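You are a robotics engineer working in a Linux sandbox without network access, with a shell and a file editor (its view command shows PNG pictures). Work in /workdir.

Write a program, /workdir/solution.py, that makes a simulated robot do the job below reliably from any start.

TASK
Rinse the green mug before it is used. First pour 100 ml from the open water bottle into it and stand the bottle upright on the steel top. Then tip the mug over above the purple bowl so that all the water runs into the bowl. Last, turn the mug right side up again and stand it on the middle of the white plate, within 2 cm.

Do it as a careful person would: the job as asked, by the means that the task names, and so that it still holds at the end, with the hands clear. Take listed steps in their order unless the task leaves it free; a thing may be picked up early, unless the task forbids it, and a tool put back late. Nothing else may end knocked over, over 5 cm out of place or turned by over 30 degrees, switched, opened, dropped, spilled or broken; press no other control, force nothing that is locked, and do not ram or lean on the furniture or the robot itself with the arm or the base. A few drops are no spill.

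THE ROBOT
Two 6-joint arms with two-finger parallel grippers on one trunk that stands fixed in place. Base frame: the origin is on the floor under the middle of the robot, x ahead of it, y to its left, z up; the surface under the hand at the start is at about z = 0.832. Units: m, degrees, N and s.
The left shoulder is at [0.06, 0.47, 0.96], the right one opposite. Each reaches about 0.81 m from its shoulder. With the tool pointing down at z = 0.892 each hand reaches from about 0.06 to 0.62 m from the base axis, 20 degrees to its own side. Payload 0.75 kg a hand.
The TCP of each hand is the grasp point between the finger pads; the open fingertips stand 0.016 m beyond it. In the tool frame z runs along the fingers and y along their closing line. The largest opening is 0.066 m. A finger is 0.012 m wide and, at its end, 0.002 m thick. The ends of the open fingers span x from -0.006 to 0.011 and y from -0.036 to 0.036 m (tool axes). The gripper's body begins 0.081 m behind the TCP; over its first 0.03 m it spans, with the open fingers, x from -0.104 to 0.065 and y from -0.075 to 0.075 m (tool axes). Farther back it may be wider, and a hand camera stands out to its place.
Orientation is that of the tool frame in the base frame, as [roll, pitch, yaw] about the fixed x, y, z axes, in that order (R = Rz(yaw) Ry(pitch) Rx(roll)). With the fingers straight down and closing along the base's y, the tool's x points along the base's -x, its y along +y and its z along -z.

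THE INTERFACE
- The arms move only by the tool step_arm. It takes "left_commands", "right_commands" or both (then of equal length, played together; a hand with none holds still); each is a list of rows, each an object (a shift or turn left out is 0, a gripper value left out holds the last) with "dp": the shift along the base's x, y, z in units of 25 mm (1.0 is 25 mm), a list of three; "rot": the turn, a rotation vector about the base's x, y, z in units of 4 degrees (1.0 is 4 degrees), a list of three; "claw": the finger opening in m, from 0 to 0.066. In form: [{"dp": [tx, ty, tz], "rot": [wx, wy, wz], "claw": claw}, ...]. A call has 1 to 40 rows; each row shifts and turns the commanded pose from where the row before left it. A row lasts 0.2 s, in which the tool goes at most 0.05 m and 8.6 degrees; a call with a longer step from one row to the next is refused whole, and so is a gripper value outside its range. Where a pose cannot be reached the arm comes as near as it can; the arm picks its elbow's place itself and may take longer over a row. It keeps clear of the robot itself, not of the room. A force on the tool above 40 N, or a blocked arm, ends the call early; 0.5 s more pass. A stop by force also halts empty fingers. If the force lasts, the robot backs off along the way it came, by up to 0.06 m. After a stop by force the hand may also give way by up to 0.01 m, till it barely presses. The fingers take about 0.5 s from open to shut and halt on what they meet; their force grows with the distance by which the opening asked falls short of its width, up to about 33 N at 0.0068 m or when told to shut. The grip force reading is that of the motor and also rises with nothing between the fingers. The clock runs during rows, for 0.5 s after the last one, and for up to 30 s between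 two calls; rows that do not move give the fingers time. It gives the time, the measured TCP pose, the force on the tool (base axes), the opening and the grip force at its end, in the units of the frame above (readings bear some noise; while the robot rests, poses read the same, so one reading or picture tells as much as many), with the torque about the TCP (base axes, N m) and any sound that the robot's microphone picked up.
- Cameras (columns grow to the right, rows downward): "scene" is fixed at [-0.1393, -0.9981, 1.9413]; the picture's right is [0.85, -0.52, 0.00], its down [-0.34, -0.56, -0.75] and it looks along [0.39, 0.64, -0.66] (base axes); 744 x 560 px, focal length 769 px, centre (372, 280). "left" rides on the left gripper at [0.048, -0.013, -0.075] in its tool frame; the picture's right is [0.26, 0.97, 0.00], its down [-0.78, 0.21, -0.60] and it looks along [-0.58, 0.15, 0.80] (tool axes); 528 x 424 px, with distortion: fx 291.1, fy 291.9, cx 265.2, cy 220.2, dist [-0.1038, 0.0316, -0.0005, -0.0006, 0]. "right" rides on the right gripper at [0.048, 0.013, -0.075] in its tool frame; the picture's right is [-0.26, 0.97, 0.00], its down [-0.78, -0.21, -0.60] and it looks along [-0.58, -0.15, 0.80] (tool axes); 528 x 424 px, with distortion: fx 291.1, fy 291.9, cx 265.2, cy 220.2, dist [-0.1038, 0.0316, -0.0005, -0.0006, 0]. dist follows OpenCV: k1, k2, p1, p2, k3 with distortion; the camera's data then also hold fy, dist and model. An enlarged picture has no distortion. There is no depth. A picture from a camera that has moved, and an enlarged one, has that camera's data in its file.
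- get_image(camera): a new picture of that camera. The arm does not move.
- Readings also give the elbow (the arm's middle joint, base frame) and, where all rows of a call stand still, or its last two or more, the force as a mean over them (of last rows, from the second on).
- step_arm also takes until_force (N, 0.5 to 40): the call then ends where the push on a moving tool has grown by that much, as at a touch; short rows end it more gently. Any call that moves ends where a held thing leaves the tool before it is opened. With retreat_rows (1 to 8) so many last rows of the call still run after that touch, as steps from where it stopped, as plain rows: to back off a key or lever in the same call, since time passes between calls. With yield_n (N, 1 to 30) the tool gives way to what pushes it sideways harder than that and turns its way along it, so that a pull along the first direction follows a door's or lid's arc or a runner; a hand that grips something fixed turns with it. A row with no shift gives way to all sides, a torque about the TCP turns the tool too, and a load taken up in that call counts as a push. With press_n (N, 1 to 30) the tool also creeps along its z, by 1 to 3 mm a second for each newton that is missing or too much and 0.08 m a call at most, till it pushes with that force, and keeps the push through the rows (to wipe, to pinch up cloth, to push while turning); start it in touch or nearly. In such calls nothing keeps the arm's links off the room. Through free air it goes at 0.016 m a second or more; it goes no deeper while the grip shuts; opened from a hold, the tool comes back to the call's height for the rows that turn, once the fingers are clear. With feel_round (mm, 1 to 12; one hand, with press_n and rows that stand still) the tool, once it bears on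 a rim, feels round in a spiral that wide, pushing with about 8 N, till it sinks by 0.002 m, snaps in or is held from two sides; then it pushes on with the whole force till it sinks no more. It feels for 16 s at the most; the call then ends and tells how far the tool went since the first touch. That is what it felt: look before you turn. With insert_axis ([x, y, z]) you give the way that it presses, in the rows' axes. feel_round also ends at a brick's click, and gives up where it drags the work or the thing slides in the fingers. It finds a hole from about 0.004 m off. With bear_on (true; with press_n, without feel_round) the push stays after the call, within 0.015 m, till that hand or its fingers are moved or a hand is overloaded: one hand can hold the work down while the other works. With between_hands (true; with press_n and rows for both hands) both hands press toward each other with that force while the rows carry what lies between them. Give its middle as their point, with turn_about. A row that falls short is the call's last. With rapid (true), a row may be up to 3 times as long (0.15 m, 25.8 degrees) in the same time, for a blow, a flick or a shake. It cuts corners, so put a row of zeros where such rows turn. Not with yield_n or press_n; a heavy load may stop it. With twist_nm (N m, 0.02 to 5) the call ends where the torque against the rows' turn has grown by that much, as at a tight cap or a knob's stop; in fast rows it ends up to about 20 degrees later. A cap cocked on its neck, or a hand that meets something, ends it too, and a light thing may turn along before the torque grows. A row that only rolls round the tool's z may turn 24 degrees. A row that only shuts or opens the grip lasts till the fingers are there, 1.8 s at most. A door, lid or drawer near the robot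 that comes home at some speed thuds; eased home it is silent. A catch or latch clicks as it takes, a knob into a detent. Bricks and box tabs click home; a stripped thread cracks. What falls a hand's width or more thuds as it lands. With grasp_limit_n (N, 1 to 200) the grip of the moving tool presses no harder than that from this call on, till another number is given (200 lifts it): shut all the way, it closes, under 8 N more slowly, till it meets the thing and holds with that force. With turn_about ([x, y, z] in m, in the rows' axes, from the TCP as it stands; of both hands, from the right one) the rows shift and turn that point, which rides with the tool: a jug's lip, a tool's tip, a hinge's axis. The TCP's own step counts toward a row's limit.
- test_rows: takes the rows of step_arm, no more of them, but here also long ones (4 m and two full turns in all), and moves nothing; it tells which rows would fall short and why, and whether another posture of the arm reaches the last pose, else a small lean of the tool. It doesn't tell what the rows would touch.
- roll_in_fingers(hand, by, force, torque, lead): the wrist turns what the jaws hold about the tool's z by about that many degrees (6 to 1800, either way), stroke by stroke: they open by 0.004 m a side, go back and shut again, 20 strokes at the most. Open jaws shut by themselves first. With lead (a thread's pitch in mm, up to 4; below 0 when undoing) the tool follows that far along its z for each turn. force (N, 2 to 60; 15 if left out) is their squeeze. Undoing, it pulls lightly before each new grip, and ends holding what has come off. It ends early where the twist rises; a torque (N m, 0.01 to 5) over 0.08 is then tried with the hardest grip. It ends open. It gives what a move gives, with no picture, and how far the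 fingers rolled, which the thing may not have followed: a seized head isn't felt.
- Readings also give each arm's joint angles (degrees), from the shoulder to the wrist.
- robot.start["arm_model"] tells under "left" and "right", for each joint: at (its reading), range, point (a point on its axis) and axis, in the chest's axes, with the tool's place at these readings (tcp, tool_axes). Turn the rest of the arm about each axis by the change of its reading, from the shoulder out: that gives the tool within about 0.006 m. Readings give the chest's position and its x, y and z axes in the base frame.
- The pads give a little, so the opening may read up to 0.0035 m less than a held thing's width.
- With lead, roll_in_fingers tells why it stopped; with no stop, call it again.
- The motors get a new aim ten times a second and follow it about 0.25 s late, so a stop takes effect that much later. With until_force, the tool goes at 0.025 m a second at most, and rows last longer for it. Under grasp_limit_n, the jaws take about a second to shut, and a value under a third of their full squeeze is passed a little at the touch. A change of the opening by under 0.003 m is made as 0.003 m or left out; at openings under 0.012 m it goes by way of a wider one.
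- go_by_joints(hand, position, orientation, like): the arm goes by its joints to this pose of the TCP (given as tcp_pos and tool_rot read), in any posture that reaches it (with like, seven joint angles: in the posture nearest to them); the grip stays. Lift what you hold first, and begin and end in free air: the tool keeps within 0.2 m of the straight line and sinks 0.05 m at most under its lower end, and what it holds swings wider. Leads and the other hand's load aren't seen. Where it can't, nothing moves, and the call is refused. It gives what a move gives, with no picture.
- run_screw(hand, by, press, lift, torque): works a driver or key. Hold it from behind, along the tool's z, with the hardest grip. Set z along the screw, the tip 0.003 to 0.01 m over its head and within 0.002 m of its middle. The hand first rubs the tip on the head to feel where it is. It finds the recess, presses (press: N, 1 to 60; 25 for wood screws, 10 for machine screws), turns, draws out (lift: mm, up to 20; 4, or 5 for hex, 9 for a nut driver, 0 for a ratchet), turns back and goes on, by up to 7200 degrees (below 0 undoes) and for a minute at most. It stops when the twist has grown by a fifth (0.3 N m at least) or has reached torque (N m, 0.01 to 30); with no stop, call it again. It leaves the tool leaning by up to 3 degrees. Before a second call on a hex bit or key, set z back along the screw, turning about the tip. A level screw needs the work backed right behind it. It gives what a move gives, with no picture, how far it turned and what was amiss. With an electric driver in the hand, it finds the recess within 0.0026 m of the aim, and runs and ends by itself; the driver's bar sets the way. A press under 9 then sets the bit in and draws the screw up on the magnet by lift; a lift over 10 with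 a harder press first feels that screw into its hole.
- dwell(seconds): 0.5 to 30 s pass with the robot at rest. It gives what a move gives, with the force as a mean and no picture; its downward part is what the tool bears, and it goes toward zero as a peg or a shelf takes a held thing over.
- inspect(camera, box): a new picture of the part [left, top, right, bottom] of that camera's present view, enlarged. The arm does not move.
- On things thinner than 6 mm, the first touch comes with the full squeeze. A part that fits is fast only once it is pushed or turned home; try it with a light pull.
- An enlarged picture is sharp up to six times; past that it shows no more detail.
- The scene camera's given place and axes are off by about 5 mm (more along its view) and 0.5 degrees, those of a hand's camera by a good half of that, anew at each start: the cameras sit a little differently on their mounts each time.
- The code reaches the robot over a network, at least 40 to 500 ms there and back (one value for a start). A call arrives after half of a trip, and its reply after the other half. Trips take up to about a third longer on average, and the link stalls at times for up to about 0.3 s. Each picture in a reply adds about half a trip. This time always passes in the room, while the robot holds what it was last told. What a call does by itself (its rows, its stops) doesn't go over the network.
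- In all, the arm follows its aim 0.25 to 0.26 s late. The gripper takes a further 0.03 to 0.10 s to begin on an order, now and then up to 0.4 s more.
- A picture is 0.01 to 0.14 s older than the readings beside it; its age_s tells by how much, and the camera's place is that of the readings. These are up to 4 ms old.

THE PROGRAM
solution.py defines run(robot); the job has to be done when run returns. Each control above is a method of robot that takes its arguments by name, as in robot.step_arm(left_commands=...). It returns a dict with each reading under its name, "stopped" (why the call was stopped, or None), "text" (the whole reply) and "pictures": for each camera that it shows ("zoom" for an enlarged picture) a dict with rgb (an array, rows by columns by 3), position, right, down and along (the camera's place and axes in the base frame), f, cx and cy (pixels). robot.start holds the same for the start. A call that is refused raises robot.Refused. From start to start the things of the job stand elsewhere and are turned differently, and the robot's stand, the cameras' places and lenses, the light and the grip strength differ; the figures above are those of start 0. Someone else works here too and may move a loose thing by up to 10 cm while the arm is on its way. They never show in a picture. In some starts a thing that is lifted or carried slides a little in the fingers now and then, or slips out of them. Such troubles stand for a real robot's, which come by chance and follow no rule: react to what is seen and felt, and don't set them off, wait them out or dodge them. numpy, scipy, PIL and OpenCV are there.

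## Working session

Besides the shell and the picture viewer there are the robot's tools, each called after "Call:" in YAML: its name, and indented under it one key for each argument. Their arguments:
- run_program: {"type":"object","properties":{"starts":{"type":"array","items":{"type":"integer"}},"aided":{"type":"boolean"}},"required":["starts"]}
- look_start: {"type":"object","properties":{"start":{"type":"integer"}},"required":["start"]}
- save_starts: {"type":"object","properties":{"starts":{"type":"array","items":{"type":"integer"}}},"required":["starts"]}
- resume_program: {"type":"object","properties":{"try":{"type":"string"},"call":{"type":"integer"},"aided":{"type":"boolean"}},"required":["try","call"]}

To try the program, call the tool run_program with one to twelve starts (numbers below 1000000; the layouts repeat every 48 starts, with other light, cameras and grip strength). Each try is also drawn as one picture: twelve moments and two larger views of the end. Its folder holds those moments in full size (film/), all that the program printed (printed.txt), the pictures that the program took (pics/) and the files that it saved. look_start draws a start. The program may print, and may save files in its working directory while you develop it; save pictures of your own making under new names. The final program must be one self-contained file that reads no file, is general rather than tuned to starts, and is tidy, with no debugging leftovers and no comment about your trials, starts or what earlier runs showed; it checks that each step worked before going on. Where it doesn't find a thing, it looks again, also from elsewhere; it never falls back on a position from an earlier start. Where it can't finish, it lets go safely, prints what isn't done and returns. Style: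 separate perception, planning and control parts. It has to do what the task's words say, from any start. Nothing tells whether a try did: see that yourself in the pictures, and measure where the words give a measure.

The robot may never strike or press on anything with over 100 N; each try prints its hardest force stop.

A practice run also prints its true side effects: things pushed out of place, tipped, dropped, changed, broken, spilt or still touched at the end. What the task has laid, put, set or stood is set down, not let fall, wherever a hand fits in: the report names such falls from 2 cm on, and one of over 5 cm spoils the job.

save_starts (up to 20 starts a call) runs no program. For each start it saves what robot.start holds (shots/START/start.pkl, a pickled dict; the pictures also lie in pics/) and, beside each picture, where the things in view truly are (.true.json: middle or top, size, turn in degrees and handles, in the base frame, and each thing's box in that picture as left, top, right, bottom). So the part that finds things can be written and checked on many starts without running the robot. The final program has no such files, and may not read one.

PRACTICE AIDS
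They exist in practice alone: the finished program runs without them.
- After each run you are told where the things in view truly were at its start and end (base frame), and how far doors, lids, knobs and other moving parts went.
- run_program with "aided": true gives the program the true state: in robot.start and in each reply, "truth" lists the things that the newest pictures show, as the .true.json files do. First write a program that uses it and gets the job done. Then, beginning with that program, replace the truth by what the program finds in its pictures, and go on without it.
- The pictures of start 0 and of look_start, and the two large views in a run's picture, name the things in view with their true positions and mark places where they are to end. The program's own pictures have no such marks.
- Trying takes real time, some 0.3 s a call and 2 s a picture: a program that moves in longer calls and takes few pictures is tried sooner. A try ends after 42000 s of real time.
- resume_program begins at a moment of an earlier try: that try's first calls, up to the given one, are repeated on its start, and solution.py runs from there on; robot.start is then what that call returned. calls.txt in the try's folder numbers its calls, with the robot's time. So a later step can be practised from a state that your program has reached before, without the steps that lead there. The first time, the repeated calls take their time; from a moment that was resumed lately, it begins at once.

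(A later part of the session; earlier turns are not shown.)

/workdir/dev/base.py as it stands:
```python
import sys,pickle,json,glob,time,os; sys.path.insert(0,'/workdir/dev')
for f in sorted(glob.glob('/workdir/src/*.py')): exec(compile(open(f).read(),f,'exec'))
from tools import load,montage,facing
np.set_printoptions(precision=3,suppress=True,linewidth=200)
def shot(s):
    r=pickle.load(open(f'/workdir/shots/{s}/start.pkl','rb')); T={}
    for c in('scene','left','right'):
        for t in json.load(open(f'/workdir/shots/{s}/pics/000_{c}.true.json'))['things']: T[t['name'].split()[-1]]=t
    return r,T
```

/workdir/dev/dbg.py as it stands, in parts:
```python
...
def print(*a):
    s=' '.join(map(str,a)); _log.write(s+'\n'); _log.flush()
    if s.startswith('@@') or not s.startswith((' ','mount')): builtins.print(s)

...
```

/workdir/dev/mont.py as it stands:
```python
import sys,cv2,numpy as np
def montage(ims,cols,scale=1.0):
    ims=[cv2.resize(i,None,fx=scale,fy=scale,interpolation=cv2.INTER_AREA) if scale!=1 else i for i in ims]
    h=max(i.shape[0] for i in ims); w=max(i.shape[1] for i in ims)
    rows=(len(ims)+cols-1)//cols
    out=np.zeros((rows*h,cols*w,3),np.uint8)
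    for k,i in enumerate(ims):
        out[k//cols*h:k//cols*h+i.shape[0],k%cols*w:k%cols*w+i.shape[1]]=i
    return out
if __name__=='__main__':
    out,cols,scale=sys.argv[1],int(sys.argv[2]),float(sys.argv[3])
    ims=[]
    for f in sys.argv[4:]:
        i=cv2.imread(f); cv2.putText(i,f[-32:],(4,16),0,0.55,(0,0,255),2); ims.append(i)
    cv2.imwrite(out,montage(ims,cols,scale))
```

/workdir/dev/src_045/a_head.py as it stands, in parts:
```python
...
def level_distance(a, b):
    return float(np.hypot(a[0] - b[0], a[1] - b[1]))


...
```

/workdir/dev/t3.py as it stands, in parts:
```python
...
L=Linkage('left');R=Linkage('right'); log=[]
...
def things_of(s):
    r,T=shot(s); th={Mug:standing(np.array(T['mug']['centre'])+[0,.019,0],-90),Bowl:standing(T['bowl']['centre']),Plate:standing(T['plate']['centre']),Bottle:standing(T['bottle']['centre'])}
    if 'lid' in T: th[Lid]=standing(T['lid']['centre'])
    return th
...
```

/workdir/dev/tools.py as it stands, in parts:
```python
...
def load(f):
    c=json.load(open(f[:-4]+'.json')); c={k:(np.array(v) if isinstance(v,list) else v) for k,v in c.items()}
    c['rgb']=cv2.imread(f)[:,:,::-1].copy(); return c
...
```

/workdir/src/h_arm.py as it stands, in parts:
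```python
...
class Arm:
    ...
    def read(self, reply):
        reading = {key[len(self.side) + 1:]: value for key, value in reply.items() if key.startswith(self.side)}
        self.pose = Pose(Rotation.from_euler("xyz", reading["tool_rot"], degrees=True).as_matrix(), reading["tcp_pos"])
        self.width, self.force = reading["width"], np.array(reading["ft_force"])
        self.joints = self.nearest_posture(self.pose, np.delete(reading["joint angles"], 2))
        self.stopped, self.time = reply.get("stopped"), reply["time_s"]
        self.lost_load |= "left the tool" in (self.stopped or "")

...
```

```bash
cd /workdir; for d in runs/057_*; do echo "== $d"; grep -h "^@@\|^Trouble\|^  held\|touch\|label" $d/log.txt | sed 's/^  held \[[^]]*\]/  held/; s/touch \([a-z]*\) .* \([^ ]* [^ ]* end\)/touch \1 \2/' | cut -c1-170 | awk '/label/{printf "%s/%s ", $2,$3; next}{print}' | head -24; done
```

```text
== runs/057_start15
@@ relocate [ 0.3586 -0.0285  0.841 ] 62.0 0.06
  held 0.83 [0.2 5.3 0.5] [-7.7  0.3 -3.9]
@@ took 62.0 [43.6 -1.  50. ] 0.0082
  held 0.85 [-0.  -1.3 -0.1] [ 0.6 -0.4  1.6]
  held 0.88 [ 0.1 -3.4 -0.5] [1.3 0.3 1.7]
  held 0.95 [ 0.1  0.6 -0.2] [-0.2  0.2 -1.1]
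    touch left 3/3.8 2/8.2 end [ 0.8 -0.9  2.3]
  held 0.94 [0.  1.3 0.3] [-0.4  0.1 -0.7]
@@ stood None 161
-0.5/0.98 0.0/0.92 0.5/0.8 0.5/0.8 @@ measured 85.9 0.14 29.82
1.0/0.81 @@ measured 93.3 0.15 31.82
1.0/0.8 @@ measured 101.8 0.147 34.1
1.0/0.79 1.0/0.88 1.0/0.84 == runs/057_start19
@@ relocate [0.319 0.167 0.832] 62.0 0.06
  held 0.83 [0.4 0.  0.1] [-5.7  0.2 -0.6]
@@ took 62.0 [40.3 -0.8 49.4] 0.0081
  held 0.79 [-0.  -6.2  0.8] [ -4.7   0.7 -10.9]
  held 0.92 [ -1.5 -10.   -0.1] [ 1.6 -0.5  3.4]
    touch left 2/6.0 1/11.7 end [ 0.1 -1.6  1.4]
@@ stood None 171
2.0/0.63 3.0/0.58 5.0/0.46 5.5/0.47 6.0/0.46 @@ measured 94.1 0.183 32.03
4.5/0.42 @@ measured 99.9 0.183 33.59
5.0/0.46 8.0/0.44 7.5/0.4     touch right -1/3.5 -2/12.6 end [ 0.8 -0.5 -1.9]
  held 0.87 [-0.3  1.5  1.2] [-5.6  0.9 -0.6]
@@ took 55.0 [41.3 -0.7 48.6] 0.0084
  held 0.8 [-0.2 -2.  -0.1] [ 0.6 -0.   0.8]
Trouble while trying to empty the mug into the bowl: the left arm was stopped: stopped in row 13 (left hand): the held thing left the tool; the commanded pose is now the 
Trouble while trying to look around: the mug was not found
== runs/057_start20
@@ relocate [0.4194 0.0596 0.841 ] 62.0 0.06
  held 0.75 [ 0.  -0.6 -0.3] [-5.1 -0.2 -0.2]
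@@ took 62.0 [39.4 -0.6 47.4] 0.008
  held 0.8 [0.2 5.5 0.7] [-2.9  0.8 -4.1]
  held 0.88 [-0.1 -3.3 -0.6] [1.5 0.4 2. ]
    touch left 10/3.4 6/6.7 end [-0.9  0.2  5.8]
  held 0.86 [ 0.1  0.7 -0.4] [-1.7 -0.3 -1.7]
@@ stood None 171
0.5/0.88 0.5/0.83 5.0/0.41 4.5/0.42 4.5/0.39 @@ measured 78.6 0.137 27.87
4.5/0.42 @@ measured 88.6 0.136 30.56
4.5/0.43 @@ measured 99.0 0.132 33.34
5.0/0.42 8.0/0.44 13.0/0.47     touch right -2/5.6 -2/9.6 end [-0.6  0.3 -1.6]
== runs/057_start21
@@ relocate [0.2808 0.1414 0.832 ] 62.0 0.06
  held 0.84 [ 0.4  1.5 -0.2] [-5.8  0.3 -1.8]
@@ took 62.0 [40.7 -0.6 50. ] 0.0081
  held 0.82 [0.  0.3 0.2] [-0.4 -0.1  0.8]
  held 0.93 [-0.2  0.2 -0.1] [ 0.4 -0.1  1.3]
    touch left 6/7.0 5/10.0 end [ 0.2 -1.9  5.2]
@@ stood None 164
2.5/0.6 3.5/0.62 3.0/0.59 3.5/0.54 3.0/0.53 3.5/0.54 3.0/0.56 3.0/0.58 3.0/0.54 3.5/0.56 3.5/0.58 3.0/0.61 @@ measured 88.2 0.176 30.45
3.0/0.6 @@ measured 95.9 0.176 32.51
3.0/0.55 @@ measured 101.5 0.172 34.01
3.0/0.61 2.5/0.58 2.5/0.59     touch right 8/4.0 5/9.4 end [0.2 0.9 5. ]
  held 0.96 [-0.  -0.3 -0.7] [-3.7 -0.2  0.6]
@@ took 55.0 [38.5 -0.7 46.7] 0.0081
  held 0.96 [ 0.3 -1.  -0.5] [-0.3  0.3 -1. ]
  held 0.7 [ 0.4  2.3 -0.2] [-3.1  0.8 -2.8]
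  held 0.68 [ 0.1 -0.1  0.3] [ 0.3 -0.1  0.8]
@@ tipped 141 
  held 0.46 [-0.5 25.7 -0.4] [0.1 0.5 1.8]
Trouble while trying to stand the mug on the plate: found no way to reach the plate
  held 0.53 [ 0.1 -2.3  0.3] [-2.4 -0.2  0. ]
== runs/057_start22
@@ relocate [0.4091 0.0722 0.841 ] 62.0 0.06
  held 0.78 [ 0.5 -1.1 -0.3] [-6.6  0.2 -1. ]
@@ took 62.0 [39.7 -1.  50.7] 0.0085
  held 0.81 [0.3 3.7 0.2] [-2.   0.1 -3.2]
  held 0.82 [-0.2 -0.6  0.6] [0.5 0.8 2.1]
  held 0.91 [ 0.1 -2.4 -0.5] [ 0.7 -0.4 -0.4]
    touch left 5/6.0 1/6.9 end [0.4 0.7 1. ]
  held 0.9 [ 0.3  2.7 -0.2] [-0.9  0.2  0.8]
@@ stood None 171
0.0/0.9 0.5/0.86 1.5/0.6 8.5/0.41 @@ measured 0.0 0.004 5.51
8.5/0.37 8.0/0.37 9.0/0.4 8.5/0.41 9.0/0.41 9.0/0.4 9.0/0.39 8.5/0.39 8.5/0.39 9.0/0.39 8.5/0.38 @@ measured 91.8 0.13 31.42
8.5/0.4 @@ measured 95.9 0.134 32.5
9.0/0.4 @@ measured 100.6 0.131 33.76
9.0/0.4 8.5/0.38 8.5/0.4 == runs/057_start23
@@ relocate [ 0.3411 -0.0342  0.841 ] 62.0 0.06
  held 0.81 [0.3 5.4 1.2] [-8.4  1.1 -4.6]
@@ took 62.0 [44.2 -1.3 50.5] 0.0083
  held 0.85 [ 0.3 -0.9 -0.2] [ 0.3 -0.1  0.3]
  held 0.74 [-0.3 -5.8 -0.1] [-0.5  0.4  0.3]
  held 0.97 [ 0.3 -2.8 -0.5] [ 1.7 -0.   0.8]
    touch left 3/5.0 2/8.6 end [-1.  -0.8  1.6]
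  held 0.95 [ 0.4  4.5 -0.1] [-0.7  0.1 -1.1]
@@ stood None 159
19.0/0.42 20.0/0.41 19.5/0.41 19.5/0.4 @@ measured 91.2 0.15 31.25
20.0/0.44 @@ measured 95.2 0.144 32.34
19.5/0.43 @@ measured 98.6 0.145 33.24
20.0/0.44 19.5/0.42 19.5/0.43     touch right -2/3.4 -3/7.7 end [ 0.2 -0.1 -2.6]
Trouble while trying to stand the bottle on the top: the right arm has no free way
Trouble while trying to withdraw: the right arm has no free way
== runs/057_start24
@@ relocate [0.349  0.1677 0.832 ] 62.0 0.06
  held 0.77 [ 0.6 -0.5 -0.4] [-5.5 -0.6 -0.4]
@@ took 62.0 [39.8 -0.9 47.9] 0.0081
  held 0.78 [0.3 4.  0.8] [-2.5  0.7 -2.3]
  held 0.93 [-0.2 -2.6 -0.1] [ 1.7 -0.1  2.4]
    touch left 2/7.0 -1/10.4 end [ 0.2 -0.6 -0.6]
@@ stood None 174
0.0/0.99 4.0/0.69 4.0/0.68 4.0/0.67 3.0/0.67 4.0/0.7 @@ measured 89.4 0.155 30.78
3.5/0.68 @@ measured 98.2 0.158 33.12
4.0/0.69 3.0/0.6 3.5/0.7     touch right 1/3.9 -1/11.2 end [ 0.3  0.5 -0.6]
  held 0.84 [ 0.1 -0.5 -1. ] [-5.3 -0.8  0.3]
@@ took 55.0 [39.3 -1.  47.9] 0.0084
  held 0.67 [ 0.3 -0.1 -0.4] [-0.3  0.4 -0.7]
  held 0.73 [ 0.1 -0.2  0.3] [ 0.2 -0.4  1.5]
  held 0.76 [ 0.  -0.6 -0.1] [ 0.8 -0.6  0.5]
@@ tipped 141 
  held 0.58 [-0.5 17.5 -2.1] [1.4 0.6 3.7]
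== runs/057_start25
@@ relocate [ 0.3692 -0.0176  0.841 ] 62.0 0.06
  held 0.8 [ 0.3 -0.4 -0.1] [-6.2  1.1 -0.6]
@@ took 62.0 [39.9 -0.3 46.4] 0.0082
  held 0.8 [0.3 3.7 0.5] [-2.4  1.1 -3.1]
  held 0.92 [ 0.4 -4.4 -0.5] [2.5 0.6 2. ]
  held 0.93 [ 0.4 -0.2 -0.1] [ 0.1 -0.2 -0.3]
    touch left -6/6.3 -7/11.9 end [ 0.1 -2.2 -6.6]
  held 0.9 [0.2 9.7 0.4] [-0.9  0.2  1.7]
    touch left 1/6.6 -2/10.3 end [ 2.  -1.  -2.2]
  held 0.88 [ 0.1  2.5 -0.1] [ 0.9 -0.2  1.6]
@@ stood None 162
2.0/0.8 2.5/0.82 2.0/0.75 2.0/0.76 2.0/0.77 2.0/0.77 2.0/0.69 2.5/0.76 @@ measured 94.4 0.159 32.11
2.5/0.78 @@ measured 101.5 0.165 34.01
2.0/0.77 1.5/0.77 2.0/0.67     touch right 3/3.6 0/10.8 end [0.1 0.1 0.3]
  held 0.94 [ 0.4  0.6 -1.1] [-5.   0.4 -1.1]
@@ took 55.0 [41.3 -2.5 48.6] 0.0084
  held 0.94 [-0.  -0.9  0.1] [ 0.4 -0.3  0.2]
== runs/057_start26
@@ relocate [0.4069 0.0076 0.841 ] 62.0 0.06
  held 0.78 [ 0.3 -1.6  0.2] [-5.5 -0.6 -0.1]
@@ took 62.0 [38.6  0.1 47.9] 0.0083
  held 0.84 [0.3 6.6 1. ] [-3.9  1.  -4.6]
  held 0.84 [-0.1 -4.7 -0.7] [2.2 0.3 2.8]
  held 0.91 [0.1 0.9 0.1] [-0.1 -0.9 -2. ]
    touch left 1/7.1 1/8.1 end [-0.2 -0.8  0.6]
  held 0.91 [-0.   1.   0.5] [-0.8  0.9  0.2]
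@@ stood None 167
0.5/0.93 1.0/0.87 1.0/0.85 2.0/0.81 @@ measured 99.6 0.148 33.5
1.0/0.79 0.5/0.84 1.0/0.88     touch right -0/4.6 -1/8.9 end [ 1.5  1.3 -1.4]
== runs/057_start27
@@ relocate [ 0.3928 -0.0281  0.841 ] 62.0 0.06
Trouble while trying to pour 100 ml into the mug: the mug is not where it was
@@ relocate [ 0.3927 -0.028   0.841 ] 62.0 0.06
  held 0.79 [ 0.6 -1.9 -0.2] [-5.9  1.  -0.1]
@@ took 62.0 [38.8 -0.2 48.4] 0.0084
  held 0.85 [0.3 4.7 0.8] [-2.8  1.1 -3.9]
  held 0.91 [-0.1 -1.2  0.2] [1.  0.1 1.6]
  held 0.95 [ 0.4 -2.7 -1. ] [ 0.7 -0.7  0.4]
    touch left 1/5.4 1/7.1 end [0.9 0.1 0.7]
  held 0.96 [0.2 4.3 0.5] [-0.7  1.  -1.6]
@@ stood None 164
0.0/0.99 0.0/0.87 0.0/0.88 0.0/0.89 0.5/0.83 @@ measured 92.4 0.154 31.58
-0.5/0.82 @@ measured 101.4 0.145 33.99
-0.5/0.79 0.0/0.93 -0.5/0.9     touch right 0/3.7 0/11.5 end [-0.1  0.7  0. ]
== runs/057_start28
@@ relocate [0.5398 0.0292 0.832 ] 48.0 0.06
  held 0.7 [-0.   0.1  0.1] [-2.6  0.2  0.5]
@@ took 48.0 [37.9 -0.4 51.3] 0.0086
  held 0.79 [0.3 8.9 0.7] [-5.2  0.5 -5.1]
  held 0.81 [-0.3 -8.8 -1.6] [ 4.2 -0.5  5. ]
    touch left 0/4.6 -0/7.7 end [ 0.3  1.  -0.3]
@@ stood None 177
-0.5/0.94 0.0/0.81 3.5/0.58 4.5/0.58 4.5/0.55 3.5/0.59 3.5/0.57 4.0/0.58 3.5/0.57 4.0/0.56 @@ measured 85.1 0.145 29.62
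4.0/0.59 @@ measured 94.4 0.152 32.12
4.0/0.59 @@ measured 101.6 0.154 34.04
4.0/0.6 3.5/0.59 6.5/0.49     touch right 1/3.7 0/7.0 end [1.3 1.  0.3]
  held 0.78 [ 0.   8.3 -0.2] [-7.9  0.4 -5.9]
@@ took 55.0 [45.9 -0.7 50.4] 0.0083
  held 0.72 [ 0.1 -0.4  0.2] [-0.  -0.2  1.6]
  held 0.7 [ -0.1 -17.6   0.3] [ 4.7 -0.1  2.9]
Trouble while trying to empty the mug into the bowl: the mug has slid too far in the fingers
  held 0.69 [-0.  -0.8  0.1] [-0.   0.1 -0. ]
  held 0.84 [-0.   0.1 -0. ] [-0.9  0.1  0.3]
  held 0.83 [-0.2  0.3 -0.3] [ 0.1  0.2 -0.9]
    touch left 0/3.6 -0/5.1 end [-0.5 -1.8 -0.1]
  held 0.81 [ 0.2 -0.3  0.2] [-3.2  0.9 -0.1]
@@ took 48.0 [37.6  0.2 50.8] 0.0086
  held 0.78 [ 0.2 -0.4  0.3] [-0.1  0.2  0.3]
  held 0.78 [ 0.1 -0.3 -0.2] [ 0.5 -0.2 -0.4]
== runs/057_start29
@@ relocate [0.319  0.1766 0.832 ] 62.0 0.06
  held 0.8 [ 0.5 -1.2 -0.8] [-5.   0.   0.1]
@@ took 62.0 [38.8 -0.7 49.1] 0.0084
  held 0.78 [-0.2  0.8  0.1] [-0.4  0.3  0.1]
  held 0.5 [ -1.2 -29.    4.4] [-3.2 -2.7 -5.4]
    touch left 4/9.1 2/12.9 end [-0.8 -1.2  1.8]
@@ stood None 171
Trouble while trying to pour 100 ml into the mug: found no way to take the bottle
@@ relocate [0.319  0.1766 0.832 ] 62.0 0.06
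  held 0.63 [ 0.2 -0.2 -0.2] [-6.9  1.1 -0.9]
@@ took 62.0 [40.  -0.2 49.4] 0.0084
  held 0.71 [-0.  -0.4  0. ] [0.4 0.2 0.8]
  held 0.44 [ 0.2 -7.7 -1. ] [ 0.1 -1.   5.6]
    touch left 60 56/17.1 end [-1.5 -1.7 55.7]
@@ stood None 171
Trouble while trying to pour 100 ml into the mug: the right arm was stopped: stopped in row 9 (right hand): the held thing left the tool; the commanded pose is now the me
Trouble while trying to look around: the mug was not found
Trouble while trying to look around: the mug was not found
Trouble while trying to look around: the mug was not found
```

```bash
cd /workdir; grep -il "rim" dev/p*.py; cat > /tmp/q.py <<'EOF'
exec(open('/workdir/dev/t3.py').read().split("if __name__")[0])
rows=[]
for s in range(48):
    th=things_of(s); rows.append((level_distance(th[Plate].p,L.shoulder),level_distance(th[Plate].p,R.shoulder),level_distance(th[Mug].p,L.shoulder),level_distance(th[Bowl].p,L.shoulder),s))
for r in sorted(rows)[::-1]: print('%.3f %.2f %.2f %.2f %d'%r,end=' | ')
EOF
python3 /tmp/q.py; python3 - <<'EOF'
import json
for t in json.load(open('/workdir/shots/0/pics/000_scene.true.json'))['things']:
    if t['name']=='mug': print(t)
EOF
python3 dev/mont.py /tmp/m113.png 3 0.8 runs/057_start29/d0{19,20,21,22,23,24}_*.jpg; ls runs/057_start29 | grep held
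```

```text
0.682 0.45 0.40 0.68 0 | 0.673 0.53 0.44 0.60 6 | 0.662 0.53 0.44 0.71 47 | 0.660 0.47 0.44 0.57 9 | 0.645 0.60 0.42 0.70 7 | 0.641 0.60 0.30 0.66 21 | 0.636 0.59 0.43 0.73 35 | 0.633 0.59 0.39 0.73 33 | 0.628 0.53 0.36 0.72 37 | 0.626 0.53 0.33 0.75 24 | 0.616 0.56 0.32 0.75 14 | 0.609 0.57 0.35 0.67 39 | 0.608 0.61 0.32 0.73 43 | 0.607 0.48 0.32 0.67 17 | 0.606 0.52 0.33 0.70 29 | 0.604 0.47 0.30 0.69 36 | 0.604 0.52 0.37 0.70 19 | 0.602 0.59 0.36 0.72 10 | 0.601 0.52 0.35 0.69 8 | 0.598 0.48 0.33 0.74 1 | 0.583 0.58 0.33 0.73 27 | 0.583 0.54 0.31 0.52 40 | 0.582 0.54 0.33 0.73 45 | 0.580 0.61 0.25 0.72 4 | 0.574 0.52 0.37 0.51 42 | 0.569 0.52 0.29 0.71 16 | 0.566 0.63 0.37 0.73 26 | 0.563 0.58 0.32 0.73 25 | 0.563 0.51 0.34 0.66 34 | 0.560 0.58 0.30 0.71 5 | 0.560 0.57 0.32 0.69 15 | 0.557 0.57 0.34 0.73 23 | 0.557 0.66 0.30 0.73 32 | 0.553 0.63 0.38 0.73 44 | 0.549 0.60 0.28 0.72 13 | 0.546 0.62 0.29 0.74 41 | 0.537 0.65 0.32 0.73 46 | 0.535 0.67 0.37 0.71 20 | 0.526 0.62 0.28 0.52 31 | 0.526 0.68 0.33 0.72 30 | 0.525 0.55 0.29 0.70 18 | 0.523 0.67 0.36 0.70 2 | 0.519 0.64 0.34 0.73 38 | 0.515 0.58 0.31 0.69 3 | 0.514 0.68 0.35 0.72 22 | 0.508 0.61 0.23 0.71 11 | 0.471 0.61 0.25 0.63 28 | 0.458 0.68 0.29 0.69 12 | {'name': 'mug', 'centre': [0.251, 0.098, 0.879], 'size': [0.116, 0.078, 0.095], 'yaw': -90.0, 'tilt': 0, 'foot_top_z': [0.832, 0.927], 'handles': [[0.251, 0.044, 0.887]], 'box': [223, 268, 265, 327]}
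d022_held.jpg
d023_held.jpg
d026_held.jpg
d050_held.jpg
d051_held.jpg
d054_held.jpg
```

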